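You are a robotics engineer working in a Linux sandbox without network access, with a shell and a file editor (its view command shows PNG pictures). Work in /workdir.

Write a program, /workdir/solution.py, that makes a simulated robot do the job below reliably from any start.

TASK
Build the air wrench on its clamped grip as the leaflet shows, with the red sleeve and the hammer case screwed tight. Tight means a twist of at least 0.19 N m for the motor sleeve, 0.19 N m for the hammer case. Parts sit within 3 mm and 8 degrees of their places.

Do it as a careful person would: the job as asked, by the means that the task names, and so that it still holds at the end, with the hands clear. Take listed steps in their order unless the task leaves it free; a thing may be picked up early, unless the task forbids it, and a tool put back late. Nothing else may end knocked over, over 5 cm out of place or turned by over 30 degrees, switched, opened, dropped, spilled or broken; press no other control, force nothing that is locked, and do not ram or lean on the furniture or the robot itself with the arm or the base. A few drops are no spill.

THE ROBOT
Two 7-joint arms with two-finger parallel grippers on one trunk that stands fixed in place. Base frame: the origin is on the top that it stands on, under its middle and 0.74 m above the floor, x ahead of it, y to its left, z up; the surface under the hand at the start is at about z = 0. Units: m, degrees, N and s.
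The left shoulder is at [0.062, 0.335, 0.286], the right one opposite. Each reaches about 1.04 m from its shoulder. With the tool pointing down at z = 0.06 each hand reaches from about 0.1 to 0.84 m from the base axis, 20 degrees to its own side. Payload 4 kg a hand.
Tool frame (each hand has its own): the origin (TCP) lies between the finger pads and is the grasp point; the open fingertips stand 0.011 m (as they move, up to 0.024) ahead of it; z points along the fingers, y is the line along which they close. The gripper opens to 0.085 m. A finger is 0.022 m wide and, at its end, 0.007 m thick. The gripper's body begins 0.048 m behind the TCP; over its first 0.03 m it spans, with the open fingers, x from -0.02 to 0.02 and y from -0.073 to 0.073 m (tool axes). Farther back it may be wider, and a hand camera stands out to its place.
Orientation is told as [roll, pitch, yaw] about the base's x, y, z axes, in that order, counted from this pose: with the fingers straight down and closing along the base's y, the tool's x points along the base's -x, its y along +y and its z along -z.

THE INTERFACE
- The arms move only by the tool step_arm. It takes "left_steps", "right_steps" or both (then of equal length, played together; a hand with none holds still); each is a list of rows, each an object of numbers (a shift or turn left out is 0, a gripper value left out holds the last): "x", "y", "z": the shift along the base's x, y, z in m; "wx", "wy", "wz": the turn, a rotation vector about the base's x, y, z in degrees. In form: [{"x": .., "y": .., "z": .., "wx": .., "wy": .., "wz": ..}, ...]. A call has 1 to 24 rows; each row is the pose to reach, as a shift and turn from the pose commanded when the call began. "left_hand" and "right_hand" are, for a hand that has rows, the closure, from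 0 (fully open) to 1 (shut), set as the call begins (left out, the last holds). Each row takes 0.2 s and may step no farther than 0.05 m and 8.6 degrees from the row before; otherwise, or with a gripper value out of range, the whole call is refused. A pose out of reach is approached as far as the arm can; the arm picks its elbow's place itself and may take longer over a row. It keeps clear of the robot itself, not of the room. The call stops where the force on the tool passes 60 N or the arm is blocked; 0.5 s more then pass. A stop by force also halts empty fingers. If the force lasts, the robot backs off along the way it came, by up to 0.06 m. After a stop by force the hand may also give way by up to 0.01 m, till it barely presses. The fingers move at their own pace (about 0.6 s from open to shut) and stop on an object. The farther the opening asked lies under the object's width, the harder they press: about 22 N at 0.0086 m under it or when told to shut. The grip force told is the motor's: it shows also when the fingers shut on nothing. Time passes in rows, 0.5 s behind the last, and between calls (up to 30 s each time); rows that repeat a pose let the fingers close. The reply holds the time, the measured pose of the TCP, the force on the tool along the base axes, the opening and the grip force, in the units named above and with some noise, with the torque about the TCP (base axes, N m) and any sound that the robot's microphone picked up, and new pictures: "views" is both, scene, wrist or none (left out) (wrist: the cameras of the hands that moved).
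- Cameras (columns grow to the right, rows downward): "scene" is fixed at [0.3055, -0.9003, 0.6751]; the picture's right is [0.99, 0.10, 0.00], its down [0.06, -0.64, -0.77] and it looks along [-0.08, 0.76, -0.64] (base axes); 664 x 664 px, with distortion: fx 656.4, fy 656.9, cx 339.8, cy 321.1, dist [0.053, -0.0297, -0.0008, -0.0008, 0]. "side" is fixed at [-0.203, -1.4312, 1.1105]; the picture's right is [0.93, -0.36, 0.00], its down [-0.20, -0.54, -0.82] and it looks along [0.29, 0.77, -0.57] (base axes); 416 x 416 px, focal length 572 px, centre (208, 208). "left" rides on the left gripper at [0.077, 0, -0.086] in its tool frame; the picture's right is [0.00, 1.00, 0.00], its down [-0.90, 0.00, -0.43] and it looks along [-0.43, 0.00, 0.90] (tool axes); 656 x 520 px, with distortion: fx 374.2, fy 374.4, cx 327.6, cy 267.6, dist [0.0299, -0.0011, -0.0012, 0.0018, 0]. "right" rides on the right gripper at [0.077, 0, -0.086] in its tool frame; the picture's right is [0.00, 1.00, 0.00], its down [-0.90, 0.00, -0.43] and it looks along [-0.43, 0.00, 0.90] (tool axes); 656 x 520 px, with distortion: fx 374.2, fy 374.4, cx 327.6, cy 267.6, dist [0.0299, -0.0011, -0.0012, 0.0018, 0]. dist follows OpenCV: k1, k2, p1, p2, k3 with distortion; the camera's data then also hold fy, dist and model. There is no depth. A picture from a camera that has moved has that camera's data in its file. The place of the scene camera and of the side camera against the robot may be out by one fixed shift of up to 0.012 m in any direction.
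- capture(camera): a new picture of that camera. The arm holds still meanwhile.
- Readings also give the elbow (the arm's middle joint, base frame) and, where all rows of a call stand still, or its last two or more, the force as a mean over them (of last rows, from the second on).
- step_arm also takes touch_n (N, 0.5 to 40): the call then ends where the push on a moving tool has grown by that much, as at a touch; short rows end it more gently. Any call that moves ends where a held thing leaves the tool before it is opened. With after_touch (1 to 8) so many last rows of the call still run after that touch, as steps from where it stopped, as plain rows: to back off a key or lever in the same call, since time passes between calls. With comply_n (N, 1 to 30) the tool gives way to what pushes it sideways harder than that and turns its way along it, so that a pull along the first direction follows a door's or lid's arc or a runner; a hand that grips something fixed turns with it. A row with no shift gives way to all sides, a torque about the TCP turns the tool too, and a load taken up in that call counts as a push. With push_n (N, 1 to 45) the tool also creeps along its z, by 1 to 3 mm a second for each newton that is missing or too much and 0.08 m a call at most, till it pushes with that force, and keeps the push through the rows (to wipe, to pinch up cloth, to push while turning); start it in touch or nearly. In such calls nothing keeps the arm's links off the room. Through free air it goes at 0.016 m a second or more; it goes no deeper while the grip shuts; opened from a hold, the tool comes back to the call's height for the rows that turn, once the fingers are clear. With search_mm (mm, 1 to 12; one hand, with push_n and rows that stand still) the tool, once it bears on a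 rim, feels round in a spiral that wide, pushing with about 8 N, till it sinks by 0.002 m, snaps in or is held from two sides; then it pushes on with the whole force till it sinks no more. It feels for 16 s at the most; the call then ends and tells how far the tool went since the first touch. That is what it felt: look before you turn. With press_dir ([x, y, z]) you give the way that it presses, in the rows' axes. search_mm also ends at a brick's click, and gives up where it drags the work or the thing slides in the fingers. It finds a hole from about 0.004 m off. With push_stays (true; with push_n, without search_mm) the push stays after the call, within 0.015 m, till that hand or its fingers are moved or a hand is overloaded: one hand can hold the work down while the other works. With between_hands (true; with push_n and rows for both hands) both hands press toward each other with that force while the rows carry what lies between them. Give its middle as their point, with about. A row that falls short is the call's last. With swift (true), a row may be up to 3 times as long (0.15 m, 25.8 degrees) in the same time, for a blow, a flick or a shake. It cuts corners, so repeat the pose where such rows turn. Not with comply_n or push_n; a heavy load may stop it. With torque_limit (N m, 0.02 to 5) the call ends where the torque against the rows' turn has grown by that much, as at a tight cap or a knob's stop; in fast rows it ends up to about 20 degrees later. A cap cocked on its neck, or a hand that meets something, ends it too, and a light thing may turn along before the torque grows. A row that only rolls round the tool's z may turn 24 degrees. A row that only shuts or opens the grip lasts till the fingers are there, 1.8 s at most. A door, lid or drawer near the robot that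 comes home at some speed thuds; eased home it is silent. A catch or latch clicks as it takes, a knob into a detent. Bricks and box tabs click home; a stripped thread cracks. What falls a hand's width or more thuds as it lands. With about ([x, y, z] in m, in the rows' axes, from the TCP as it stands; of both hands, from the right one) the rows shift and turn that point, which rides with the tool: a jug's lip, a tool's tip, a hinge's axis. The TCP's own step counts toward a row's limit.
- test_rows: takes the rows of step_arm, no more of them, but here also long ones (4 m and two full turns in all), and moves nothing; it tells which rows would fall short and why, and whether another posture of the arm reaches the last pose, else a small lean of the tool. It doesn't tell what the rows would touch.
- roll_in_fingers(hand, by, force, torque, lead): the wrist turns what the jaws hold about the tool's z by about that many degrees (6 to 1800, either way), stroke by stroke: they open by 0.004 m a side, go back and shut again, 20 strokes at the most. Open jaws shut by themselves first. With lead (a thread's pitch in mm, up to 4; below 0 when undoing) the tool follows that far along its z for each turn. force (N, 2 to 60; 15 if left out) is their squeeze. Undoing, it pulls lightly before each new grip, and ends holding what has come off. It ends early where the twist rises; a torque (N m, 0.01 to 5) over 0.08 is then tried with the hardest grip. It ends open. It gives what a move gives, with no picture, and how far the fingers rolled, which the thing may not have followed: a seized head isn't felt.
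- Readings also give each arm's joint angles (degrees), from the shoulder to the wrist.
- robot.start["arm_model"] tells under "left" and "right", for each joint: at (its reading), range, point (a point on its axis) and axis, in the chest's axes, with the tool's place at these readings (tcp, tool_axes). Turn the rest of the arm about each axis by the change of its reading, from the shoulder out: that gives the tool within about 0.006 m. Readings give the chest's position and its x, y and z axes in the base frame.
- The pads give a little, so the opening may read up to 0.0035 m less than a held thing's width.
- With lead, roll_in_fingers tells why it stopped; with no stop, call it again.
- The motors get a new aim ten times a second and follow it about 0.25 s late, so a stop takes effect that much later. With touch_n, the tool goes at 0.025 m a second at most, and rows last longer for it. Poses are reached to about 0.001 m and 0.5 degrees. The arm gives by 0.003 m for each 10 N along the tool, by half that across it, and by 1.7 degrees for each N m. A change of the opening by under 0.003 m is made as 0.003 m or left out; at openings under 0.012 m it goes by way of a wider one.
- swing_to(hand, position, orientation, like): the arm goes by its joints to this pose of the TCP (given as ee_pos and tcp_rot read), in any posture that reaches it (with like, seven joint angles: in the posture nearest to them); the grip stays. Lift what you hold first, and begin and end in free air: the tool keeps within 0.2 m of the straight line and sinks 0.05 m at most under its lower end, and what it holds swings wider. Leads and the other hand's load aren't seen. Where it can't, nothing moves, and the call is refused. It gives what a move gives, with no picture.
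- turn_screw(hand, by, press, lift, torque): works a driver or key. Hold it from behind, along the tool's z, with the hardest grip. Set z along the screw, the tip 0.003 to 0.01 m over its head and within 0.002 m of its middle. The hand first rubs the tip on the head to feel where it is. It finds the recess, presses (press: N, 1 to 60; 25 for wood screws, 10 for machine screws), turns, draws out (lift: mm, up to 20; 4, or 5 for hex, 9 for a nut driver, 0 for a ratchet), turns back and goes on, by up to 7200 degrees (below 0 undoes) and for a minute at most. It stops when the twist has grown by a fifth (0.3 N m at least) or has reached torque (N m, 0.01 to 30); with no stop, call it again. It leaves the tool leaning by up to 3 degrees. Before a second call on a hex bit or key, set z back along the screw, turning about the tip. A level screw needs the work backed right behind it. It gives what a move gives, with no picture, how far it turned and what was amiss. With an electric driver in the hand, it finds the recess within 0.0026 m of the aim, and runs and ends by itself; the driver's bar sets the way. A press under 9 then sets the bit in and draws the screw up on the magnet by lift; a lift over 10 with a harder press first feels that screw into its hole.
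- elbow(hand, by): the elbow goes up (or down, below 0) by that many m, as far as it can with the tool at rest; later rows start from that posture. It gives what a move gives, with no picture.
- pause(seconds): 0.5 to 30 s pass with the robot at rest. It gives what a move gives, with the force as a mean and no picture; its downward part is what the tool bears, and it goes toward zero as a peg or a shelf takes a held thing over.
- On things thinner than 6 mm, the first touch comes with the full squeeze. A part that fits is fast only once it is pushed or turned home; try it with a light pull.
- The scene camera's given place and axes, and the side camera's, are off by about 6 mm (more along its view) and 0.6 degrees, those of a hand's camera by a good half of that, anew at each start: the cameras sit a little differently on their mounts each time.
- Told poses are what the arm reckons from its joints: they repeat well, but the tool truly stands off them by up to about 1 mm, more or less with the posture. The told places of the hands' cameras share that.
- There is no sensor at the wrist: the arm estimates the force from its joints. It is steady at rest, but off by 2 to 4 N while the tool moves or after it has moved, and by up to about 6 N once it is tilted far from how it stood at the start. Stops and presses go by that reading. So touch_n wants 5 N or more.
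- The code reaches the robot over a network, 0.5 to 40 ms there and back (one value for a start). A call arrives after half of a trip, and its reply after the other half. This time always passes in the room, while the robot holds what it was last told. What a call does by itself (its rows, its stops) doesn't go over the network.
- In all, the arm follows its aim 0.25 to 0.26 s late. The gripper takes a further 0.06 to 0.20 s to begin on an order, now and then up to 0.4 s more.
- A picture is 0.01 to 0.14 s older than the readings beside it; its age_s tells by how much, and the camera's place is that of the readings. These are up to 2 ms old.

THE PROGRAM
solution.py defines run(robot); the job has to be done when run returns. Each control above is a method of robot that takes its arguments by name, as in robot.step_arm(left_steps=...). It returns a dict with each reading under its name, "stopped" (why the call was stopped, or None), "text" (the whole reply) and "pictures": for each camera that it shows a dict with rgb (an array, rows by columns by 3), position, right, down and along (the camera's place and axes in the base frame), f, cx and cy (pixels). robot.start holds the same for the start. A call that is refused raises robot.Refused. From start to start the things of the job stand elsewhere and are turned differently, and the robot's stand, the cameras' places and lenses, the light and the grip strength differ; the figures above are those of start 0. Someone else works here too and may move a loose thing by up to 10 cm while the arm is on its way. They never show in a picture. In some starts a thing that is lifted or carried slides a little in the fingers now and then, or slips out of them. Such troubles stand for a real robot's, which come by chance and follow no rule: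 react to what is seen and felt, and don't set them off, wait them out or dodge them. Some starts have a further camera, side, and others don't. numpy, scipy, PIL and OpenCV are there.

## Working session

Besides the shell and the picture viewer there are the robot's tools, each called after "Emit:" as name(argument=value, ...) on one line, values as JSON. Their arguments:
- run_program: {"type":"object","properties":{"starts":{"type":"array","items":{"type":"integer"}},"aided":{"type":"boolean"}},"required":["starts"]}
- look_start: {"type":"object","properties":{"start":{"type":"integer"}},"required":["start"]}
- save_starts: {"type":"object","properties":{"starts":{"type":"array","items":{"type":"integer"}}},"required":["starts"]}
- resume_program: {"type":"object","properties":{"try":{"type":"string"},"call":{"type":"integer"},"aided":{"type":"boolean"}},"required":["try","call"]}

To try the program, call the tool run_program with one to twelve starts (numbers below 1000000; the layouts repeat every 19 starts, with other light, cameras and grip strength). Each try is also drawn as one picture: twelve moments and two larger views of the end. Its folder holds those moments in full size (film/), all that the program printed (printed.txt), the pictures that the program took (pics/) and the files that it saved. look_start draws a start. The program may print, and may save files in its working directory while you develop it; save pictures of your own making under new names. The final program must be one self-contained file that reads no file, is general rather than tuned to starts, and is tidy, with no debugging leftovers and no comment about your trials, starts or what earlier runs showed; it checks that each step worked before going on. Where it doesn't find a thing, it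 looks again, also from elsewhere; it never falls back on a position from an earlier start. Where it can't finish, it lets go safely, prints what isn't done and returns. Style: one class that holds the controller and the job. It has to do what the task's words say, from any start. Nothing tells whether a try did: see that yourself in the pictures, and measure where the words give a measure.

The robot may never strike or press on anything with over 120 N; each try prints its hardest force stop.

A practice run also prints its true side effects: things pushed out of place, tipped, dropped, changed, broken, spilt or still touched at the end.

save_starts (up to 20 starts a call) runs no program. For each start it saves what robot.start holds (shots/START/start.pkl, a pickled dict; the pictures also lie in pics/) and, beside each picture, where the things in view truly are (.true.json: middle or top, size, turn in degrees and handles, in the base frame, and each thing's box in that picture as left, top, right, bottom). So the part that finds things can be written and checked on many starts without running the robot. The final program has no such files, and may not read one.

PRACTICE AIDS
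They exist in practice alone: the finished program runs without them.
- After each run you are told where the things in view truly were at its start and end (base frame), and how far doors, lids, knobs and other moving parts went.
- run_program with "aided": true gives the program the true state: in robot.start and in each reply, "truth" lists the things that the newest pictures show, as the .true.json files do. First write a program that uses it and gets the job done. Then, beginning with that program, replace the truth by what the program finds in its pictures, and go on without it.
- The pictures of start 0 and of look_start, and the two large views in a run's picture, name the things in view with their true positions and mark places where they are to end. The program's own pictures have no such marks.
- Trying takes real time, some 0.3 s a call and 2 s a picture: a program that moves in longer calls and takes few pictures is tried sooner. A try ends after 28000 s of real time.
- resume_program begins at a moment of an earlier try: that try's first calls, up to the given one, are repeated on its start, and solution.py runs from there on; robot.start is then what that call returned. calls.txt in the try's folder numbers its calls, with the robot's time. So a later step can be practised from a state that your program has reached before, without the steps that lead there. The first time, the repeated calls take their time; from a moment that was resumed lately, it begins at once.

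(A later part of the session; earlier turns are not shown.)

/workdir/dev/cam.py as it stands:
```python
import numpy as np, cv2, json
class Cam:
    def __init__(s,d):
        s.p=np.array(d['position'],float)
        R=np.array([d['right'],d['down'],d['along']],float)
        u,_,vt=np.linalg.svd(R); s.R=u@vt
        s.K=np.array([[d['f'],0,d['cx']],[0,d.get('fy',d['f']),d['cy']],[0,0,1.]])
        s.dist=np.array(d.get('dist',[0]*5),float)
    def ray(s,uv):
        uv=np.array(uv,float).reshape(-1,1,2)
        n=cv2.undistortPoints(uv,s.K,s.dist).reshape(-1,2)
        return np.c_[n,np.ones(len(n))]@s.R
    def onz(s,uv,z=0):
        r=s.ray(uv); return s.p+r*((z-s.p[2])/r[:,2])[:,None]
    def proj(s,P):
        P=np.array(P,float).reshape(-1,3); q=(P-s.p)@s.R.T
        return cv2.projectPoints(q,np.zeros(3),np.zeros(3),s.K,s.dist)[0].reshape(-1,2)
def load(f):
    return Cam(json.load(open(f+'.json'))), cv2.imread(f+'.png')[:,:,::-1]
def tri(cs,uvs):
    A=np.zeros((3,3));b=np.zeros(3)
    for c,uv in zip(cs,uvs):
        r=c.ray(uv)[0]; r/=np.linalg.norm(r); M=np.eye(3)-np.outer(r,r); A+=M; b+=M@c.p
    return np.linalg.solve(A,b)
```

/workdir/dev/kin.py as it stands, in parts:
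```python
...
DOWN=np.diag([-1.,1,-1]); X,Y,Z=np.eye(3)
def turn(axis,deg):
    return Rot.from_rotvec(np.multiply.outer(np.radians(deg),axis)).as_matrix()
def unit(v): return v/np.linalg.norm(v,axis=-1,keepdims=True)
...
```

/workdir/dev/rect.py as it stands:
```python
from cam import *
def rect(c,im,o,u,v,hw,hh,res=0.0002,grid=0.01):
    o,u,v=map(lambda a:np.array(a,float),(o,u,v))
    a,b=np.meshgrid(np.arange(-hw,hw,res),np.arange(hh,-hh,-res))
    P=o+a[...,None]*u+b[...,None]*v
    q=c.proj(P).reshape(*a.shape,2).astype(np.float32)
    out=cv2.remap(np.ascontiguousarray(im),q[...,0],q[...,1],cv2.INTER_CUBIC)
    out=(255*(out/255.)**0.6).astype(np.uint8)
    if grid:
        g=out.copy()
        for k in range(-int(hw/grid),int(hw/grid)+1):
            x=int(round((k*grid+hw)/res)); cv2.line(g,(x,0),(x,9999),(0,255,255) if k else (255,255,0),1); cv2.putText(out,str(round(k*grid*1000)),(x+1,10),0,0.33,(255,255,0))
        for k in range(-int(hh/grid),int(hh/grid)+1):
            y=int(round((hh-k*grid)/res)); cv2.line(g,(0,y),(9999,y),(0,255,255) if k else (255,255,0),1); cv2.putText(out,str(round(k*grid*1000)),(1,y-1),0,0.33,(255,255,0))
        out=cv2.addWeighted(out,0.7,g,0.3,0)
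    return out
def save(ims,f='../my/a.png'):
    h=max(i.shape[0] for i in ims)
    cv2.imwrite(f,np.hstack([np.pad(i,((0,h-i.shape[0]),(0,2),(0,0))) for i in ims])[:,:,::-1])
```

Emit:
run_program(starts=[0,1,2,3,4,5,6,7,8,9,10,11], aided=true)

```text
start 0: the program ran to its end; ended at 76 s after 58 calls; force stops 0; side effects: none; picture: runs/009_start0/film.png
truly, at the start (base frame, m): sealed bearing middle [0.203, -0.114, 0.005], turned 110.0 degrees; sealed bearing middle [0.382, -0.182, 0.005], turned -67.0 degrees; bronze end plate middle [0.497, 0.121, 0.006], turned -7.0 degrees; vane rotor middle [0.408, -0.006, 0.041], turned -143.0 degrees; motor cylinder middle [0.24, 0.125, 0.02], turned 80.0 degrees; vane middle [0.39, 0.216, 0.023], turned 9.0 degrees; vane middle [0.396, 0.181, 0.023], turned 9.0 degrees; vane middle [0.401, 0.147, 0.023], turned 9.0 degrees; vane middle [0.407, 0.112, 0.023], turned 9.0 degrees; vane middle [0.412, 0.077, 0.023], turned 9.0 degrees; vane middle [0.418, 0.043, 0.023], turned 9.0 degrees; alloy end plate middle [0.285, 0.262, 0.006], turned -58.0 degrees; hammer cage middle [0.188, -0.281, 0.022], turned 112.0 degrees; cam bush middle [0.342, -0.23, 0.006], turned -24.0 degrees; hammer pin middle [0.422, -0.166, 0.015], turned -155.0 degrees; hammer pin middle [0.218, -0.381, 0.015], turned 102.0 degrees
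truly, at the end (base frame, m): sealed bearing middle [0.203, -0.114, 0.005], turned 110.0 degrees; sealed bearing middle [0.382, -0.182, 0.005], turned -67.0 degrees; bronze end plate middle [0.497, 0.121, 0.006], turned -7.0 degrees; vane rotor middle [0.408, -0.006, 0.041], turned -143.0 degrees; motor cylinder middle [0.24, 0.125, 0.02], turned 80.0 degrees; vane middle [0.39, 0.216, 0.023], turned 9.0 degrees; vane middle [0.396, 0.181, 0.023], turned 9.0 degrees; vane middle [0.401, 0.147, 0.023], turned 9.0 degrees; vane middle [0.407, 0.112, 0.023], turned 9.0 degrees; vane middle [0.412, 0.077, 0.023], turned 9.0 degrees; alloy end plate middle [0.285, 0.262, 0.006], turned -58.0 degrees; hammer cage middle [0.188, -0.281, 0.022], turned 112.0 degrees; cam bush middle [0.342, -0.23, 0.006], turned -24.0 degrees; hammer pin middle [0.422, -0.166, 0.015], turned -155.0 degrees; hammer pin middle [0.218, -0.381, 0.015], turned 102.0 degrees; cam spring middle [0.474, -0.142, 0.009], turned 120.0 degrees

start 1: the program ran to its end; ended at 74 s after 58 calls; force stops 0; side effects: none; picture: runs/009_start1/film.png
truly, at the start (base frame, m): sealed bearing middle [0.459, 0.147, 0.005], turned -13.0 degrees; sealed bearing middle [0.51, 0.296, 0.005], turned -111.0 degrees; bronze end plate middle [0.207, 0.066, 0.006], turned 155.0 degrees; vane rotor middle [0.36, -0.027, 0.041], turned -53.0 degrees; motor cylinder middle [0.187, 0.183, 0.02], turned 48.0 degrees; vane middle [0.39, 0.216, 0.023], turned 9.0 degrees; vane middle [0.396, 0.181, 0.023], turned 9.0 degrees; vane middle [0.401, 0.147, 0.023], turned 9.0 degrees; vane middle [0.407, 0.112, 0.023], turned 9.0 degrees; vane middle [0.412, 0.077, 0.023], turned 9.0 degrees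; vane middle [0.418, 0.043, 0.023], turned 9.0 degrees; alloy end plate middle [0.242, -0.215, 0.006], turned 165.0 degrees; hammer cage middle [0.406, -0.191, 0.022], turned -167.0 degrees; cam bush middle [0.163, -0.03, 0.006], turned 139.0 degrees; hammer pin middle [0.381, -0.451, 0.015], turned -50.0 degrees; hammer pin middle [0.648, -0.424, 0.015], turned -129.0 degrees
truly, at the end (base frame, m): sealed bearing middle [0.459, 0.147, 0.005], turned -13.0 degrees; sealed bearing middle [0.51, 0.296, 0.005], turned -111.0 degrees; bronze end plate middle [0.207, 0.066, 0.006], turned 155.0 degrees; vane rotor middle [0.36, -0.027, 0.041], turned -53.0 degrees; motor cylinder middle [0.187, 0.183, 0.02], turned 48.0 degrees; vane middle [0.39, 0.216, 0.023], turned 9.0 degrees; vane middle [0.396, 0.181, 0.023], turned 9.0 degrees; vane middle [0.401, 0.147, 0.023], turned 9.0 degrees; alloy end plate middle [0.242, -0.215, 0.006], turned 165.0 degrees; hammer cage middle [0.406, -0.191, 0.022], turned -167.0 degrees; cam bush middle [0.163, -0.03, 0.006], turned 139.0 degrees; hammer pin middle [0.381, -0.451, 0.015], turned -50.0 degrees; hammer pin middle [0.648, -0.424, 0.015], turned -129.0 degrees; cam spring middle [0.494, -0.056, 0.009], turned -13.0 degrees; drive anvil middle [0.336, -0.306, 0.012], turned -87.0 degrees; motor sleeve middle [0.312, -0.53, 0.03], turned 170.0 degrees

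start 2: the program ran to its end; ended at 74 s after 57 calls; force stops 0; side effects: none; picture: runs/009_start2/film.png
truly, at the start (base frame, m): sealed bearing middle [0.311, 0.18, 0.005], turned -35.0 degrees; sealed bearing middle [0.024, 0.177, 0.005], turned 124.0 degrees; bronze end plate middle [0.431, 0.019, 0.006], turned 3.0 degrees; vane rotor middle [0.431, 0.128, 0.041], turned 20.0 degrees; motor cylinder middle [0.204, 0.284, 0.02], turned -114.0 degrees; vane middle [0.34, 0.366, 0.023], turned 9.0 degrees; vane middle [0.346, 0.331, 0.023], turned 9.0 degrees; vane middle [0.351, 0.297, 0.023], turned 9.0 degrees; vane middle [0.357, 0.262, 0.023], turned 9.0 degrees; vane middle [0.362, 0.227, 0.023], turned 9.0 degrees; vane middle [0.368, 0.193, 0.023], turned 9.0 degrees; alloy end plate middle [0.251, -0.156, 0.006], turned -23.0 degrees; hammer cage middle [0.312, -0.064, 0.022], turned 128.0 degrees; cam bush middle [0.299, 0.122, 0.006], turned 48.0 degrees; hammer pin middle [0.338, -0.199, 0.015], turned 107.0 degrees; hammer pin middle [0.376, -0.159, 0.015], turned 46.0 degrees
truly, at the end (base frame, m): sealed bearing middle [0.311, 0.18, 0.005], turned -35.0 degrees; sealed bearing middle [0.024, 0.177, 0.005], turned 124.0 degrees; bronze end plate middle [0.431, 0.019, 0.006], turned 3.0 degrees; vane rotor middle [0.431, 0.128, 0.041], turned 20.0 degrees; motor cylinder middle [0.204, 0.284, 0.02], turned -114.0 degrees; vane middle [0.34, 0.366, 0.023], turned 9.0 degrees; vane middle [0.346, 0.331, 0.023], turned 9.0 degrees; vane middle [0.351, 0.297, 0.023], turned 9.0 degrees; vane middle [0.357, 0.262, 0.023], turned 9.0 degrees; vane middle [0.362, 0.227, 0.023], turned 9.0 degrees; vane middle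 [0.368, 0.193, 0.023], turned 9.0 degrees; alloy end plate middle [0.251, -0.156, 0.006], turned -23.0 degrees; hammer cage middle [0.312, -0.064, 0.022], turned 128.0 degrees; cam bush middle [0.299, 0.122, 0.006], turned 48.0 degrees; hammer pin middle [0.338, -0.199, 0.015], turned 107.0 degrees; hammer pin middle [0.376, -0.159, 0.015], turned 46.0 degrees

start 3: the program ran to its end; ended at 72 s after 56 calls; force stops 0; side effects: none; picture: runs/009_start3/film.png
truly, at the start (base frame, m): sealed bearing middle [0.274, 0.325, 0.005], turned 93.0 degrees; sealed bearing middle [0.273, 0.165, 0.005], turned -88.0 degrees; bronze end plate middle [0.3, -0.04, 0.006], turned 91.0 degrees; vane rotor middle [0.376, -0.084, 0.041], turned 150.0 degrees; motor cylinder middle [0.439, 0.279, 0.02], turned -21.0 degrees; vane middle [0.34, 0.366, 0.023], turned 9.0 degrees; vane middle [0.346, 0.331, 0.023], turned 9.0 degrees; vane middle [0.351, 0.297, 0.023], turned 9.0 degrees; vane middle [0.357, 0.262, 0.023], turned 9.0 degrees; vane middle [0.362, 0.227, 0.023], turned 9.0 degrees; vane middle [0.368, 0.193, 0.023], turned 9.0 degrees; alloy end plate middle [0.481, 0.373, 0.006], turned -170.0 degrees; hammer cage middle [0.136, -0.026, 0.022], turned -28.0 degrees; cam bush middle [0.437, 0.2, 0.006], turned -138.0 degrees; hammer pin middle [0.505, -0.279, 0.015], turned 40.0 degrees; hammer pin middle [0.326, -0.33, 0.015], turned -9.0 degrees
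truly, at the end (base frame, m): sealed bearing middle [0.274, 0.325, 0.005], turned 93.0 degrees; sealed bearing middle [0.273, 0.165, 0.005], turned -88.0 degrees; bronze end plate middle [0.3, -0.04, 0.006], turned 91.0 degrees; vane rotor middle [0.376, -0.084, 0.041], turned 150.0 degrees; motor cylinder middle [0.439, 0.279, 0.02], turned -21.0 degrees; vane middle [0.34, 0.366, 0.023], turned 9.0 degrees; vane middle [0.346, 0.331, 0.023], turned 9.0 degrees; vane middle [0.351, 0.297, 0.023], turned 9.0 degrees; vane middle [0.357, 0.262, 0.023], turned 9.0 degrees; vane middle [0.362, 0.227, 0.023], turned 9.0 degrees; vane middle [0.368, 0.193, 0.023], turned 9.0 degrees; alloy end plate middle [0.481, 0.373, 0.006], turned -170.0 degrees; hammer cage middle [0.136, -0.026, 0.022], turned -28.0 degrees; cam bush middle [0.437, 0.2, 0.006], turned -138.0 degrees; hammer pin middle [0.505, -0.279, 0.015], turned 40.0 degrees; hammer pin middle [0.326, -0.33, 0.015], turned -9.0 degrees

start 4: the program ran to its end; ended at 66 s after 55 calls; force stops 0; side effects: none; picture: runs/009_start4/film.png
truly, at the start (base frame, m): sealed bearing middle [0.263, 0.014, 0.005], turned -15.0 degrees; sealed bearing middle [0.341, 0.02, 0.005], turned 128.0 degrees; bronze end plate middle [0.415, 0.009, 0.006], turned -142.0 degrees; vane rotor middle [0.254, -0.473, 0.041], turned 76.0 degrees; motor cylinder middle [0.258, 0.088, 0.02], turned 30.0 degrees; vane middle [0.34, 0.266, 0.023], turned 9.0 degrees; vane middle [0.346, 0.231, 0.023], turned 9.0 degrees; vane middle [0.351, 0.197, 0.023], turned 9.0 degrees; vane middle [0.357, 0.162, 0.023], turned 9.0 degrees; vane middle [0.362, 0.127, 0.023], turned 9.0 degrees; vane middle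 [0.368, 0.093, 0.023], turned 9.0 degrees; alloy end plate middle [0.001, 0.13, 0.006], turned 103.0 degrees; hammer cage middle [0.098, -0.052, 0.022], turned -15.0 degrees; cam bush middle [0.341, -0.334, 0.006], turned -78.0 degrees; hammer pin middle [0.295, -0.134, 0.015], turned -109.0 degrees; hammer pin middle [0.455, -0.054, 0.015], turned 123.0 degrees
truly, at the end (base frame, m): sealed bearing middle [0.263, 0.014, 0.005], turned -15.0 degrees; sealed bearing middle [0.341, 0.02, 0.005], turned 128.0 degrees; bronze end plate middle [0.415, 0.009, 0.006], turned -142.0 degrees; vane rotor middle [0.254, -0.473, 0.041], turned 76.0 degrees; motor cylinder middle [0.258, 0.088, 0.02], turned 30.0 degrees; vane middle [0.34, 0.266, 0.023], turned 9.0 degrees; vane middle [0.346, 0.231, 0.023], turned 9.0 degrees; vane middle [0.351, 0.197, 0.023], turned 9.0 degrees; vane middle [0.357, 0.162, 0.023], turned 9.0 degrees; vane middle [0.362, 0.127, 0.023], turned 9.0 degrees; vane middle [0.368, 0.093, 0.023], turned 9.0 degrees; alloy end plate middle [0.001, 0.13, 0.006], turned 103.0 degrees; hammer cage middle [0.098, -0.052, 0.022], turned -15.0 degrees; cam bush middle [0.341, -0.334, 0.006], turned -78.0 degrees; hammer pin middle [0.295, -0.134, 0.015], turned -109.0 degrees; hammer pin middle [0.455, -0.054, 0.015], turned 123.0 degrees

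start 5: the program ran to its end; ended at 71 s after 56 calls; force stops 0; side effects: none; picture: runs/009_start5/film.png
truly, at the start (base frame, m): sealed bearing middle [0.044, 0.231, 0.005], turned 110.0 degrees; sealed bearing middle [0.224, -0.127, 0.005], turned -127.0 degrees; bronze end plate middle [0.415, 0.305, 0.006], turned 43.0 degrees; vane rotor middle [0.361, -0.071, 0.041], turned -12.0 degrees; motor cylinder middle [0.094, 0.156, 0.02], turned 142.0 degrees; vane middle [0.29, 0.316, 0.023], turned 9.0 degrees; vane middle [0.296, 0.281, 0.023], turned 9.0 degrees; vane middle [0.301, 0.247, 0.023], turned 9.0 degrees; vane middle [0.307, 0.212, 0.023], turned 9.0 degrees; vane middle [0.312, 0.177, 0.023], turned 9.0 degrees; vane middle [0.318, 0.143, 0.023], turned 9.0 degrees; alloy end plate middle [0.153, 0.04, 0.006], turned 74.0 degrees; hammer cage middle [0.21, 0.22, 0.022], turned -110.0 degrees; cam bush middle [0.182, -0.209, 0.006], turned 113.0 degrees; hammer pin middle [0.217, 0.029, 0.015], turned -61.0 degrees; hammer pin middle [0.431, -0.159, 0.015], turned -70.0 degrees
truly, at the end (base frame, m): sealed bearing middle [0.044, 0.231, 0.005], turned 110.0 degrees; sealed bearing middle [0.224, -0.127, 0.005], turned -127.0 degrees; bronze end plate middle [0.415, 0.305, 0.006], turned 43.0 degrees; vane rotor middle [0.361, -0.071, 0.041], turned -12.0 degrees; motor cylinder middle [0.094, 0.156, 0.02], turned 142.0 degrees; vane middle [0.29, 0.316, 0.023], turned 9.0 degrees; vane middle [0.296, 0.281, 0.023], turned 9.0 degrees; vane middle [0.301, 0.247, 0.023], turned 9.0 degrees; vane middle [0.307, 0.212, 0.023], turned 9.0 degrees; vane middle [0.312, 0.177, 0.023], turned 9.0 degrees; vane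 middle [0.318, 0.143, 0.023], turned 9.0 degrees; alloy end plate middle [0.153, 0.04, 0.006], turned 74.0 degrees; hammer cage middle [0.21, 0.22, 0.022], turned -110.0 degrees; cam bush middle [0.182, -0.209, 0.006], turned 113.0 degrees; hammer pin middle [0.217, 0.029, 0.015], turned -61.0 degrees; hammer pin middle [0.431, -0.159, 0.015], turned -70.0 degrees

start 6: the program ran to its end; ended at 70 s after 56 calls; force stops 0; side effects: none; picture: runs/009_start6/film.png
truly, at the start (base frame, m): sealed bearing middle [0.339, 0.2, 0.005], turned 79.0 degrees; sealed bearing middle [0.207, 0.018, 0.005], turned -35.0 degrees; bronze end plate middle [0.459, -0.171, 0.006], turned -10.0 degrees; vane rotor middle [0.37, -0.233, 0.041], turned -106.0 degrees; motor cylinder middle [0.35, 0.004, 0.02], turned -97.0 degrees; vane middle [0.39, 0.216, 0.023], turned 9.0 degrees; vane middle [0.396, 0.181, 0.023], turned 9.0 degrees; vane middle [0.401, 0.147, 0.023], turned 9.0 degrees; vane middle [0.407, 0.112, 0.023], turned 9.0 degrees; vane middle [0.412, 0.077, 0.023], turned 9.0 degrees; vane middle [0.418, 0.043, 0.023], turned 9.0 degrees; alloy end plate middle [0.19, 0.24, 0.006], turned 59.0 degrees; hammer cage middle [0.311, -0.33, 0.022], turned -57.0 degrees; cam bush middle [0.26, -0.552, 0.006], turned 112.0 degrees; hammer pin middle [0.424, -0.268, 0.015], turned -62.0 degrees; hammer pin middle [0.454, -0.119, 0.015], turned 73.0 degrees
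truly, at the end (base frame, m): sealed bearing middle [0.339, 0.2, 0.005], turned 79.0 degrees; sealed bearing middle [0.207, 0.018, 0.005], turned -35.0 degrees; bronze end plate middle [0.459, -0.171, 0.006], turned -10.0 degrees; vane rotor middle [0.37, -0.233, 0.041], turned -106.0 degrees; motor cylinder middle [0.35, 0.004, 0.02], turned -97.0 degrees; vane middle [0.39, 0.216, 0.023], turned 9.0 degrees; vane middle [0.396, 0.181, 0.023], turned 9.0 degrees; vane middle [0.401, 0.147, 0.023], turned 9.0 degrees; vane middle [0.407, 0.112, 0.023], turned 9.0 degrees; vane middle [0.412, 0.077, 0.023], turned 9.0 degrees; vane middle [0.418, 0.043, 0.023], turned 9.0 degrees; alloy end plate middle [0.19, 0.24, 0.006], turned 59.0 degrees; hammer cage middle [0.311, -0.33, 0.022], turned -57.0 degrees; cam bush middle [0.26, -0.552, 0.006], turned 112.0 degrees; hammer pin middle [0.424, -0.268, 0.015], turned -62.0 degrees; hammer pin middle [0.454, -0.119, 0.015], turned 73.0 degrees

start 7: the program ran to its end; ended at 71 s after 56 calls; force stops 0; side effects: none; picture: runs/009_start7/film.png
truly, at the start (base frame, m): sealed bearing middle [0.363, -0.035, 0.005], turned 141.0 degrees; sealed bearing middle [0.363, 0.106, 0.005], turned -178.0 degrees; bronze end plate middle [0.237, 0.293, 0.006], turned 11.0 degrees; vane rotor middle [0.438, 0.096, 0.041], turned -136.0 degrees; motor cylinder middle [0.135, 0.149, 0.02], turned -95.0 degrees; vane middle [0.34, 0.366, 0.023], turned 9.0 degrees; vane middle [0.346, 0.331, 0.023], turned 9.0 degrees; vane middle [0.351, 0.297, 0.023], turned 9.0 degrees; vane middle [0.357, 0.262, 0.023], turned 9.0 degrees; vane middle [0.362, 0.227, 0.023], turned 9.0 degrees; vane middle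 [0.368, 0.193, 0.023], turned 9.0 degrees; alloy end plate middle [0.057, 0.223, 0.006], turned 81.0 degrees; hammer cage middle [0.263, 0.212, 0.022], turned -143.0 degrees; cam bush middle [0.381, -0.35, 0.006], turned 74.0 degrees; hammer pin middle [0.207, 0.022, 0.015], turned 14.0 degrees; hammer pin middle [0.182, -0.047, 0.015], turned -171.0 degrees
truly, at the end (base frame, m): sealed bearing middle [0.363, -0.035, 0.005], turned 141.0 degrees; sealed bearing middle [0.363, 0.106, 0.005], turned -178.0 degrees; bronze end plate middle [0.237, 0.293, 0.006], turned 11.0 degrees; vane rotor middle [0.438, 0.096, 0.041], turned -136.0 degrees; motor cylinder middle [0.135, 0.149, 0.02], turned -95.0 degrees; vane middle [0.34, 0.366, 0.023], turned 9.0 degrees; vane middle [0.346, 0.331, 0.023], turned 9.0 degrees; vane middle [0.351, 0.297, 0.023], turned 9.0 degrees; vane middle [0.357, 0.262, 0.023], turned 9.0 degrees; vane middle [0.362, 0.227, 0.023], turned 9.0 degrees; vane middle [0.368, 0.193, 0.023], turned 9.0 degrees; alloy end plate middle [0.057, 0.223, 0.006], turned 81.0 degrees; hammer cage middle [0.263, 0.212, 0.022], turned -143.0 degrees; cam bush middle [0.381, -0.35, 0.006], turned 74.0 degrees; hammer pin middle [0.207, 0.022, 0.015], turned 14.0 degrees; hammer pin middle [0.182, -0.047, 0.015], turned -171.0 degrees

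start 8: the program ran to its end; ended at 67 s after 56 calls; force stops 0; side effects: none; picture: runs/009_start8/film.png
truly, at the start (base frame, m): sealed bearing middle [0.302, 0.36, 0.005], turned -139.0 degrees; sealed bearing middle [0.276, 0.085, 0.005], turned 19.0 degrees; bronze end plate middle [0.182, 0.116, 0.006], turned -10.0 degrees; vane rotor middle [0.555, -0.385, 0.041], turned -146.0 degrees; motor cylinder middle [0.088, 0.087, 0.02], turned -36.0 degrees; vane middle [0.34, 0.316, 0.023], turned 9.0 degrees; vane middle [0.346, 0.281, 0.023], turned 9.0 degrees; vane middle [0.351, 0.247, 0.023], turned 9.0 degrees; vane middle [0.357, 0.212, 0.023], turned 9.0 degrees; vane middle [0.362, 0.177, 0.023], turned 9.0 degrees; vane middle [0.368, 0.143, 0.023], turned 9.0 degrees; alloy end plate middle [0.231, 0.276, 0.006], turned -5.0 degrees; hammer cage middle [0.438, -0.021, 0.022], turned -60.0 degrees; cam bush middle [0.47, -0.099, 0.006], turned 169.0 degrees; hammer pin middle [0.347, -0.348, 0.015], turned -98.0 degrees; hammer pin middle [0.316, -0.092, 0.015], turned 73.0 degrees
truly, at the end (base frame, m): sealed bearing middle [0.302, 0.36, 0.005], turned -139.0 degrees; sealed bearing middle [0.276, 0.085, 0.005], turned 19.0 degrees; bronze end plate middle [0.182, 0.116, 0.006], turned -10.0 degrees; vane rotor middle [0.555, -0.385, 0.041], turned -146.0 degrees; motor cylinder middle [0.088, 0.087, 0.02], turned -36.0 degrees; vane middle [0.34, 0.316, 0.023], turned 9.0 degrees; vane middle [0.346, 0.281, 0.023], turned 9.0 degrees; vane middle [0.351, 0.247, 0.023], turned 9.0 degrees; vane middle [0.357, 0.212, 0.023], turned 9.0 degrees; vane middle [0.362, 0.177, 0.023], turned 9.0 degrees; vane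 middle [0.368, 0.143, 0.023], turned 9.0 degrees; alloy end plate middle [0.231, 0.276, 0.006], turned -5.0 degrees; hammer cage middle [0.438, -0.021, 0.022], turned -60.0 degrees; cam bush middle [0.47, -0.099, 0.006], turned 169.0 degrees; hammer pin middle [0.347, -0.348, 0.015], turned -98.0 degrees; hammer pin middle [0.316, -0.092, 0.015], turned 73.0 degrees

start 9: the program ran to its end; ended at 68 s after 55 calls; force stops 0; side effects: none; picture: runs/009_start9/film.png
truly, at the start (base frame, m): sealed bearing middle [0.431, 0.049, 0.005], turned -27.0 degrees; sealed bearing middle [0.4, 0.364, 0.005], turned -68.0 degrees; bronze end plate middle [0.166, 0.37, 0.006], turned 65.0 degrees; vane rotor middle [0.129, -0.23, 0.041], turned -72.0 degrees; motor cylinder middle [0.272, 0.191, 0.02], turned -127.0 degrees; vane middle [0.34, 0.366, 0.023], turned 9.0 degrees; vane middle [0.346, 0.331, 0.023], turned 9.0 degrees; vane middle [0.351, 0.297, 0.023], turned 9.0 degrees; vane middle [0.357, 0.262, 0.023], turned 9.0 degrees; vane middle [0.362, 0.227, 0.023], turned 9.0 degrees; vane middle [0.368, 0.193, 0.023], turned 9.0 degrees; alloy end plate middle [0.184, 0.143, 0.006], turned -15.0 degrees; hammer cage middle [0.565, -0.184, 0.022], turned 152.0 degrees; cam bush middle [0.197, 0.041, 0.006], turned -142.0 degrees; hammer pin middle [0.396, -0.012, 0.015], turned 17.0 degrees; hammer pin middle [0.482, -0.172, 0.015], turned 62.0 degrees
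truly, at the end (base frame, m): sealed bearing middle [0.431, 0.049, 0.005], turned -27.0 degrees; sealed bearing middle [0.4, 0.364, 0.005], turned -68.0 degrees; bronze end plate middle [0.166, 0.37, 0.006], turned 65.0 degrees; vane rotor middle [0.129, -0.23, 0.041], turned -72.0 degrees; motor cylinder middle [0.272, 0.191, 0.02], turned -127.0 degrees; vane middle [0.34, 0.366, 0.023], turned 9.0 degrees; vane middle [0.346, 0.331, 0.023], turned 9.0 degrees; vane middle [0.351, 0.297, 0.023], turned 9.0 degrees; vane middle [0.357, 0.262, 0.023], turned 9.0 degrees; vane middle [0.362, 0.227, 0.023], turned 9.0 degrees; vane middle [0.368, 0.193, 0.023], turned 9.0 degrees; alloy end plate middle [0.184, 0.143, 0.006], turned -15.0 degrees; hammer cage middle [0.565, -0.184, 0.022], turned 152.0 degrees; cam bush middle [0.197, 0.041, 0.006], turned -142.0 degrees; hammer pin middle [0.396, -0.012, 0.015], turned 17.0 degrees; hammer pin middle [0.482, -0.172, 0.015], turned 62.0 degrees

start 10: the program ran to its end; ended at 70 s after 55 calls; force stops 0; side effects: none; picture: runs/009_start10/film.png
truly, at the start (base frame, m): sealed bearing middle [0.313, -0.037, 0.005], turned -123.0 degrees; sealed bearing middle [0.083, 0.169, 0.005], turned 150.0 degrees; bronze end plate middle [0.454, 0.403, 0.006], turned 141.0 degrees; vane rotor middle [0.294, -0.23, 0.041], turned -88.0 degrees; motor cylinder middle [0.435, 0.258, 0.02], turned 50.0 degrees; vane middle [0.34, 0.366, 0.023], turned 9.0 degrees; vane middle [0.346, 0.331, 0.023], turned 9.0 degrees; vane middle [0.351, 0.297, 0.023], turned 9.0 degrees; vane middle [0.357, 0.262, 0.023], turned 9.0 degrees; vane middle [0.362, 0.227, 0.023], turned 9.0 degrees; vane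 middle [0.368, 0.193, 0.023], turned 9.0 degrees; alloy end plate middle [0.172, 0.295, 0.006], turned -80.0 degrees; hammer cage middle [0.361, -0.257, 0.022], turned 88.0 degrees; cam bush middle [0.158, -0.092, 0.006], turned 130.0 degrees; hammer pin middle [0.295, -0.35, 0.015], turned 4.0 degrees; hammer pin middle [0.319, -0.125, 0.015], turned 128.0 degrees
truly, at the end (base frame, m): sealed bearing middle [0.313, -0.037, 0.005], turned -123.0 degrees; sealed bearing middle [0.083, 0.169, 0.005], turned 150.0 degrees; bronze end plate middle [0.454, 0.403, 0.006], turned 141.0 degrees; vane rotor middle [0.294, -0.23, 0.041], turned -88.0 degrees; motor cylinder middle [0.435, 0.258, 0.02], turned 50.0 degrees; vane middle [0.34, 0.366, 0.023], turned 9.0 degrees; vane middle [0.346, 0.331, 0.023], turned 9.0 degrees; vane middle [0.351, 0.297, 0.023], turned 9.0 degrees; vane middle [0.357, 0.262, 0.023], turned 9.0 degrees; vane middle [0.362, 0.227, 0.023], turned 9.0 degrees; vane middle [0.368, 0.193, 0.023], turned 9.0 degrees; alloy end plate middle [0.172, 0.295, 0.006], turned -80.0 degrees; hammer cage middle [0.361, -0.257, 0.022], turned 88.0 degrees; cam bush middle [0.158, -0.092, 0.006], turned 130.0 degrees; hammer pin middle [0.295, -0.35, 0.015], turned 4.0 degrees; hammer pin middle [0.319, -0.125, 0.015], turned 128.0 degrees

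start 11: the program ran to its end; ended at 72 s after 56 calls; force stops 0; side effects: none; picture: runs/009_start11/film.png
truly, at the start (base frame, m): sealed bearing middle [0.429, 0.087, 0.005], turned 21.0 degrees; sealed bearing middle [0.428, 0.2, 0.005], turned 173.0 degrees; bronze end plate middle [0.248, 0.247, 0.006], turned 146.0 degrees; vane rotor middle [0.388, -0.014, 0.041], turned -67.0 degrees; motor cylinder middle [0.164, 0.264, 0.02], turned -164.0 degrees; vane middle [0.34, 0.366, 0.023], turned 9.0 degrees; vane middle [0.346, 0.331, 0.023], turned 9.0 degrees; vane middle [0.351, 0.297, 0.023], turned 9.0 degrees; vane middle [0.357, 0.262, 0.023], turned 9.0 degrees; vane middle [0.362, 0.227, 0.023], turned 9.0 degrees; vane middle [0.368, 0.193, 0.023], turned 9.0 degrees; alloy end plate middle [0.139, 0.016, 0.006], turned -161.0 degrees; hammer cage middle [0.274, 0.158, 0.022], turned 9.0 degrees; cam bush middle [0.352, 0.099, 0.006], turned -163.0 degrees; hammer pin middle [0.313, -0.023, 0.015], turned -106.0 degrees; hammer pin middle [0.285, -0.147, 0.015], turned -49.0 degrees
truly, at the end (base frame, m): sealed bearing middle [0.429, 0.087, 0.005], turned 21.0 degrees; sealed bearing middle [0.428, 0.2, 0.005], turned 173.0 degrees; bronze end plate middle [0.248, 0.247, 0.006], turned 146.0 degrees; vane rotor middle [0.388, -0.014, 0.041], turned -67.0 degrees; motor cylinder middle [0.164, 0.264, 0.02], turned -164.0 degrees; vane middle [0.34, 0.366, 0.023], turned 9.0 degrees; vane middle [0.346, 0.331, 0.023], turned 9.0 degrees; vane middle [0.351, 0.297, 0.023], turned 9.0 degrees; vane middle [0.357, 0.262, 0.023], turned 9.0 degrees; vane middle [0.362, 0.227, 0.023], turned 9.0 degrees; vane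 middle [0.368, 0.193, 0.023], turned 9.0 degrees; alloy end plate middle [0.139, 0.016, 0.006], turned -161.0 degrees; hammer cage middle [0.274, 0.158, 0.022], turned 9.0 degrees; cam bush middle [0.352, 0.099, 0.006], turned -163.0 degrees; hammer pin middle [0.313, -0.023, 0.015], turned -106.0 degrees; hammer pin middle [0.285, -0.147, 0.015], turned -49.0 degrees
```

```bash
cd /workdir; cut -c1-150 runs/009_start0/log.txt; grep STOP runs/009_*/log.txt | cut -c1-250; tail -qn1 runs/009_*/log.txt | tr '\n' ' '
```

```text
  roll [ 24.  12. -19.  83.   4.  85. 137.] [ 37.  11.  -2.  84.   0.  85. -12.]
left [ 13.   1.   0. 111.   5.  52. -16.] [ 9. -0.  9.  0. -0. -0.  1.] 5.0
  roll [  -8.   20.    1.   82.   -0.   78. -171.] [-32.  24. -37.  81.  14.  80.   7.]
right [-17.   2.   0. 110.  -6.  52.  21.] [-38.   2. -40.  -1.   3.  -0.  -3.] 10.7
left [ 46.  16.   0.  92.  14.  61. -51.] [ 1.  0.  2.  0. -1. -0.  1.] 2.0
left [ 57.   7.   0.  97.  -0.  75. -57.] [-5.  0. -5.  0.  1. -0. -1.] 1.7
  roll [ 52.   7.  -5.  98.   1.  75. -58.] [ 16.  12. -49.  96.  10.  76. 101.]
left [ 62.  30.   0.  77.  -0.  73. 110.] [-24.   6. -43.  -1.  24.   4. -19.] 5.7
  fix 8.2
left [ 20. -14.   0. 117.   0.  77. -20.] [ 5. -0.  4.  0.  1. -0. -2.] 5.2
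right [ 24.   4.   0. 108.   8.  53. -28.] [-45.   4. -50.  -1.   8.   1.  -7.] 2.1
right [ 34. -10.   0. 114.   0.  76. -34.] [-7. -0. -6.  0. -1. -0.  1.] 4.8
  roll [ 27. -10.  -6. 114.  -1.  76. -32.] [ 48. -11.  12. 114.   2.  76. 106.]
right [ 41.   5.   0. 112.  -0.  63. 110.] [ 9. -0.  9.  0. -1.  0.  1.] 4.4
  roll [  8.   5.   3. 115. -31.  72. -60.] [  3.   5.  -2. 115. -30.  71.  25.]
right [-25. -13.   0. 116.   0.  77.  25.] [11. -0.  8.  0.  2.  0. -3.] 7.6
103.88906359672546
103.88906359672546 101.90440011024475 101.19333863258362 101.23234128952026 101.65071654319763 100.03406310081482 92.35160613059998 104.76444244384766 100.94476580619812 102.22269296646118 95.11781454086304 99.80475759506226 
```

```bash
cd /workdir
cd dev; python3 -c "
from rect import *
import pickle
d=pickle.load(open('../runs/009_start3/views.pkl','rb')); V=d['views']; F=d['F']
print([(v['hand'][0],v['tag']) for v in V])
a=np.radians(9); u=[np.cos(a),np.sin(a),0]; w=[-np.sin(a),np.cos(a),0]
cal=[v for v in V if v['tag']=='cal' and v['hand']=='left']
o=[]
v=cal[0]; o.append(rect(Cam(v),v['rgb'],F+np.array(u)*0.05+[0,0,0.008],np.array(w)*-1,u,0.06,0.125,0.0004,0.02))
o.append(rect(Cam(cal[4]),cal[4]['rgb'],F+[0,0,0.033],np.array(w)*-1,u,0.05,0.06,0.0002,0.01))
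v=cal[5]; c=Cam(v); n=c.p-F; n[2]=0; n/=np.linalg.norm(n); print(n)
o.append(rect(c,v['rgb'],F+[0,0,0.05],[-n[1],n[0],0],[0,0,1],0.05,0.06,0.0002,0.01))
save(o)
"
```

```text
[('r', 'survey'), ('l', 'survey'), ('l', 'survey'), ('l', 'survey'), ('l', 'cal'), ('l', 'cal'), ('l', 'cal'), ('l', 'cal'), ('l', 'cal'), ('l', 'cal'), ('l', 'survey'), ('r', 'survey'), ('r', 'survey'), ('r', 'cal'), ('r', 'cal'), ('r', 'cal'), ('r', 'cal'), ('r', 'cal'), ('r', 'cal'), ('r', 'survey')]
[0.61737642 0.78666788 0.        ]
```

View /workdir/my/a.png

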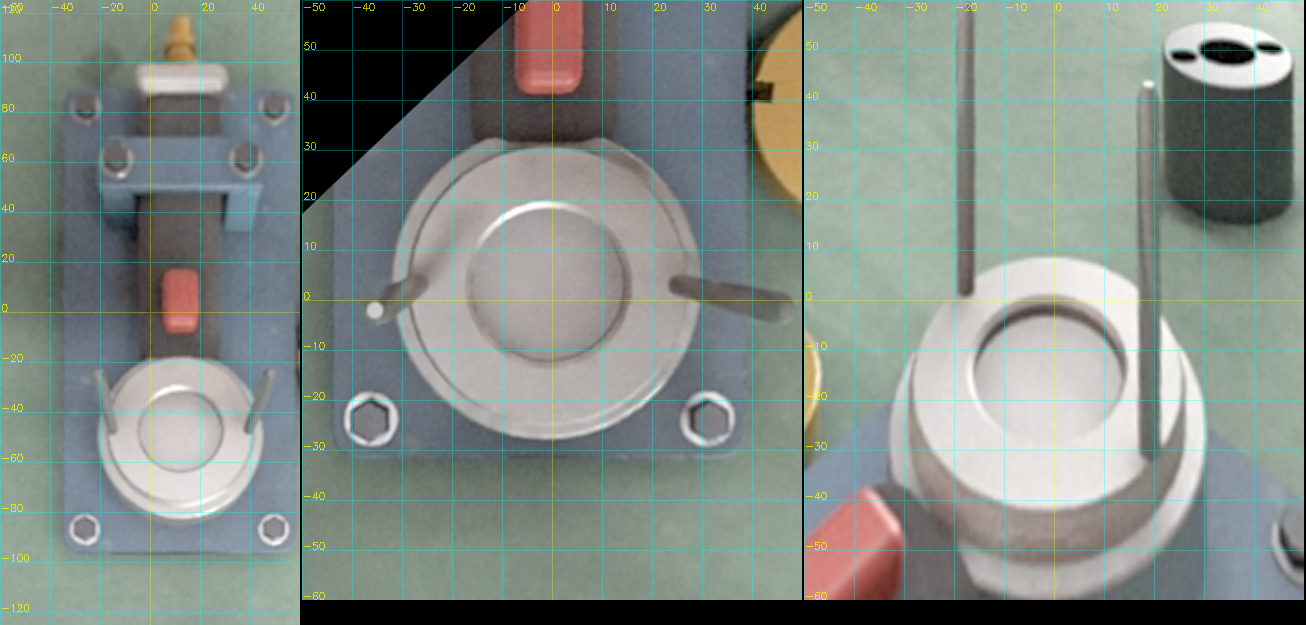

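```bash
cd /workdir/dev; cat > eng.py <<'E'
import numpy as np, cv2, math, pickle
from types import SimpleNamespace as NS
from scipy.spatial.transform import Rotation as Rot
from kin import turn,unit,X,Y,Z,DOWN
np.set_printoptions(precision=3,suppress=True,linewidth=170)
def frame(p=(0,0,0),R=np.eye(3)):
    T=np.eye(4); T[:3,:3]=R; T[:3,3]=p; return T
def apply(T,P): return P@T[:3,:3].T+T[:3,3]
inv=np.linalg.inv
def nudge(x): return frame(x[:3],Rot.from_rotvec(x[3:6]).as_matrix())
def mkview(p):
    u,_,vt=np.linalg.svd(np.c_[p['right'],p['down'],p['along']])
    return NS(hand=p.get('hand'),rgb=p['rgb'],told=frame(p['position'],u@vt),f=np.array([p['f'],p.get('fy',p['f'])]),c=np.array([p['cx'],p['cy']]),dist=np.array(p['dist']),tool=p.get('tool'),width=p.get('width',0.085),tag=p.get('tag'),q=p.get('q'))
def pixels(v,Q):
    n=Q[...,:2]/np.maximum(Q[...,2:],1e-3); x,y=n[...,0],n[...,1]; r=np.minimum(x*x+y*y,3); k1,k2,p1,p2,k3=v.dist
    g=1+r*(k1+r*(k2+r*k3))
    return np.stack([x*g+2*p1*x*y+p2*(r+2*x*x),y*g+p1*(r+2*y*y)+2*p2*x*y],-1)*v.f+v.c
def sample(img,uv,mode=cv2.INTER_LINEAR):
    uv=uv.astype(np.float32); return cv2.remap(img,uv[...,0],uv[...,1],mode)
def hidden(tubes,P,eye,eps=0.0003):
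    if not len(tubes): return np.zeros(len(P),bool)
    ro,z0,z1,ri,cx,cy=np.array(tubes).T
    d=eye-P; dz=np.where(abs(d[:,2:])<1e-9,1e-9,d[:,2:])
    a,b=(z0+eps-P[:,2:])/dz,(z1-eps-P[:,2:])/dz
    lo,hi=np.maximum(np.minimum(a,b),0),np.minimum(np.maximum(a,b),1)
    px,py=P[:,:1]-cx,P[:,1:2]-cy
    rad=lambda t:np.hypot(px+t*d[:,:1],py+t*d[:,1:2])
    mid=np.clip(-(px*d[:,:1]+py*d[:,1:2])/((d[:,:2]**2).sum(1,keepdims=True)+1e-12),lo,hi)
    return ((lo<hi)&(rad(mid)<ro-eps)&((ri==0)|(np.maximum(rad(lo),rad(hi))>ri+eps))).any(1)
def circle(r,z,cx=0,cy=0,n=None):
    n=n or max(12,int(r*3000)); a=(np.arange(n)+.5)*2*np.pi/n; c,s=np.cos(a),np.sin(a)
    return np.c_[cx+r*c,cy+r*s,0*a+z,-s,c,0*a]
def segment(a,b,n=None):
    a,b=np.array(a,float),np.array(b,float); n=n or max(2,int(np.linalg.norm(b-a)*500))
    return np.c_[a+np.outer((np.arange(n)+.5)/n,b-a),np.tile(unit(b-a),(n,1))]
def flanks(t,eye,n=None):
    r,z0,z1,_,cx,cy=t; d=eye[:2]-[cx,cy]; D=np.linalg.norm(d); a=math.atan2(d[1],d[0]); b=math.acos(min(1,r/D))
    return np.vstack([segment([cx+r*math.cos(a+s*b),cy+r*math.sin(a+s*b),z0],[cx+r*math.cos(a+s*b),cy+r*math.sin(a+s*b),z1],n) for s in(-1,1)])
def measure(v,uv,nr,reach):
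    s=np.arange(-reach-1,reach+1.01,0.5)
    if not hasattr(v,'soft'): v.soft=cv2.GaussianBlur(v.rgb.astype(np.float32),(0,0),0.6)
    t=nr[:,::-1]*[1,-1]
    pr=sum(sample(v.soft,(uv+k*t)[:,None]+s[None,:,None]*nr[:,None]) for k in(-1,0,1))/3
    g=np.linalg.norm(pr[:,2:]-pr[:,:-2],axis=2); s=s[1:-1]
    rel=g/(pr[:,1:-1].mean(2)+25)
    peak=(g[:,1:-1]>=g[:,2:])&(g[:,1:-1]>g[:,:-2])
    sc=peak*np.sqrt(rel[:,1:-1])*np.exp(-(s[1:-1]/reach)**2)
    k=sc.argmax(1)+1; i=np.arange(len(k)); a,b,c=g[i,k-1],g[i,k],g[i,k+1]
    off=s[k]+0.25*(a-c)/np.minimum(a-2*b+c,-1e-6)
    return np.where(sc.max(1)>0,off,0),np.clip(rel[i,k]/0.08,0,1)*(sc.max(1)>0)
def tip(w): return 0.0109+0.94*(math.sqrt(0.05715**2-(w/2-0.0049)**2)-0.043)
def boxpts(lo,hi): return np.array([[x,y,z] for x in(lo[0],hi[0]) for y in(lo[1],hi[1]) for z in(lo[2],hi[2])])
def fingers(w):
    t=tip(w); h=w/2; o=[]
    for s in(1,-1):
        o+=[boxpts((-.011,h,t-.038),(.011,h+.0075,t))*[1,s,1],boxpts((-.011,h,t-.045),(.011,h+.0135,t-.007))*[1,s,1],
            np.vstack([boxpts((-.015,h+.005,t-.052),(.015,h+.032,t-.042)),boxpts((-.02,.005,-.09),(.02,.072,-.07))])*[1,s,1]]
    return o+[boxpts((-.02,-.042,-.08),(.02,.042,-.048))]
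def freemask(v,cam,grow=4):
    m=np.full(v.rgb.shape[:2],255,np.uint8); T=inv(cam)@v.tool
    for B in fingers(v.width):
        cv2.fillConvexPoly(m,cv2.convexHull(pixels(v,apply(T,B)).clip(-3000,3000).astype(np.int32)),0)
    return cv2.erode(m,np.ones((2*grow+1,)*2,np.uint8),borderValue=0)
def draw(v,uv,w,box=None,s=3):
    if box is None: box=np.r_[uv.min(0)-15,uv.max(0)+15].astype(int).clip(0,[655,519,655,519])
    im=cv2.resize((255*(v.rgb[box[1]:box[3],box[0]:box[2]]/255.)**0.7).astype(np.uint8),None,fx=s,fy=s,interpolation=cv2.INTER_CUBIC)
    for p,k in zip((uv-box[:2]+.5)*s-.5,w): cv2.circle(im,(int(p[0]*8),int(p[1]*8)),8,(0,255,255) if k>0.4 else (255,0,255),-1,cv2.LINE_AA,3)
    return im
def solve(views,model,x,scale,reaches,prior=None):
    "model(x,v)->(cam 4x4, world samples Nx6, ok); dev version with any parameters"
    x=x.copy()
    for reach in reaches:
        J,r,w,out=[],[],[],[]
        for v in views:
            cam,S,ok=model(x,v,True)
            def px(x):
                cam,S,_=model(x,v,False); return pixels(v,apply(inv(cam),S[:,:3]))
            uv=px(x); t=unit(pixels(v,apply(inv(cam),S[:,:3]+1e-4*S[:,3:]))-uv); nr=t[:,::-1]*[1,-1]
            if ok.sum()<3: continue
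            off,st=measure(v,uv[ok],nr[ok],reach)
            J.append(np.stack([((px(x+scale*e*.1)-uv)*nr).sum(1)[ok]*10 if scale@e else 0*off for e in np.eye(len(x))],1)); r.append(off); w.append(st); out.append((v,uv[ok],off,st,np.where(ok)[0]))
        J,r,w=np.vstack(J),np.concatenate(r),np.concatenate(w); d=np.zeros(len(x))
        for _ in range(5):
            W=w/(1+((r-J@d)/(0.25*reach))**2)
            d=np.linalg.solve(J.T@(J*W[:,None])+1e-3*np.eye(len(x)),J.T@(W*r))
        x+=d*scale
    return x,out
E
cat > calfix.py <<'E'
from eng import *
import sys
names='pz x0 x1 hy bx0 bx1 by br bz baser basez bossr bossz pockr floorr floorz dy dr dz'.split()
D0=np.array([6,-46,138,46,-36,131,37,5.8,7.5,32,26,27.5,37,15.5,14.5,33,23.7,2,100])*1e-3
def shape(D,eye):
    d=NS(**dict(zip(names,D)))
    tubes=[(d.baser,0,d.basez,0,0,0),(d.bossr,0,d.floorz,0,0,0),(d.bossr,d.floorz,d.bossz,d.pockr,0,0)]+[(d.dr,d.bossz,d.dz,0,0,s*d.dy) for s in(1,-1)]
    tubes+=[(.016,0,.034,0,x,0) for x in np.arange(.04,.15,.012)]+[(.012,0,.04,0,.11,y) for y in(-.024,0,.024)]
    E=[circle(d.baser,d.basez,n=70),circle(d.bossr,d.bossz,n=70),circle(d.pockr,d.bossz,n=50)]
    E+=[circle(d.br,d.bz,x,s*d.by,16) for x in(d.bx0,d.bx1) for s in(1,-1)]
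    E+=[segment([-.035,s*d.hy,d.pz],[.125,s*d.hy,d.pz],50) for s in(1,-1)]+[segment([d.x0,-.035,d.pz],[d.x0,.035,d.pz],25)]
    E+=[flanks((d.dr,d.bossz+.003,d.dz-.006,0,0,s*d.dy),eye,20) for s in(1,-1)]
    return tubes,E
def model(x,v,full):
    cam=v.told@nudge(x[4:10]); T=frame([x[0],x[1],x[2]],turn(Z,np.degrees(x[3])))
    eye=apply(inv(T),cam[:3,3]); tubes,E=shape(x[10:],eye); S=np.vstack(E); ok=None
    W=np.c_[apply(T,S[:,:3]),S[:,3:]@T[:3,:3].T]
    if full:
        ok=~hidden(tubes,S[:,:3],eye)&(sample(freemask(v,cam),pixels(v,apply(inv(cam),W[None,:,:3])),cv2.INTER_NEAREST)[0]>0)
    return cam,W,ok
if __name__=='__main__':
  from rect import save
  res=[]
  for st in map(int,sys.argv[1:]):
    d=pickle.load(open(f'../runs/009_start{st}/views.pkl','rb'))
    for h in('left','right'):
        V=[mkview(p) for p in d['views'] if p['tag']=='cal' and p['hand']==h]
        x=np.r_[d['F']+[0.003,0.0,0],np.radians(9),np.zeros(6),D0]
        sc=np.r_[1e-3,1e-3,0,3e-3,[1e-3]*3,[3e-3]*3,np.zeros(len(D0))]
        x,o=solve(V,model,x,sc,[14,12,10,8,6,5])
        sc[10:]=1e-3; sc[10]=0
        x,o=solve(V,model,x,sc,[5,4,3,2,2,1.5,1.5])
        r=np.concatenate([a[2] for a in o]); print(st,h[0],((x[:3]-d['F'])*1e3).round(1),np.degrees(x[3]).round(2),(x[4:7]*1e3).round(1),np.degrees(x[7:10]).round(2),np.median(abs(r)).round(2)); res.append(x[10:]*1e3)
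  print(dict(zip(names,np.median(res,0).round(2).tolist()))); print(np.std(res,0))
  save([draw(a[0],a[1],a[3],s=2) for a in (o[1],o[4],o[5])])
E
python3 calfix.py 0 1 2 3
```

```text
0 l [ 3.1 -5.5  0. ] 8.95 [ 0.1  0.8 -0.4] [ 0.6   0.15 -0.13] 0.36
0 r [ 2.1 -3.3  0. ] 8.8 [-2.2 -1.2 -3.1] [-0.13  0.03 -0.01] 0.34
1 l [ 2.9 -4.1  0. ] 8.71 [0.1 0.7 0.4] [0.52 0.09 0.3 ] 0.36
1 r [ 1.9 -5.3  0. ] 8.75 [ 2.8 -3.1  5.1] [-0.31 -0.06 -0.5 ] 0.29
2 l [ 1.4 -2.1  0. ] 8.75 [ 8.1  7.8 -7.4] [ 1.79 -1.39 -0.98] 0.57
2 r [ 3.1 -3.9  0. ] 9.26 [-3.5  0.3 -2.3] [-0.34  0.13  0.09] 0.36
3 l [ 3.5 -1.4  0. ] 9.28 [ 2.8 -1.2  7.2] [-0.34 -0.16 -0.34] 0.5
3 r [ 3.  -3.6  0. ] 9.08 [-0.7  1.5 -5.4] [ 0.29  0.39 -0.3 ] 0.39
{'pz': 6.0, 'x0': -43.6, 'x1': 138.0, 'hy': 45.67, 'bx0': -32.34, 'bx1': 129.84, 'by': 36.78, 'br': 5.06, 'bz': 9.44, 'baser': 29.92, 'basez': 31.79, 'bossr': 26.77, 'bossz': 37.44, 'pockr': 14.74, 'floorr': 14.5, 'floorz': 33.0, 'dy': 23.97, 'dr': 1.95, 'dz': 100.01}
[0.    1.078 0.    0.113 1.036 1.222 0.155 0.325 0.865 0.667 3.444 0.2   0.94  0.554 0.    0.    0.255 0.066 0.024]
```

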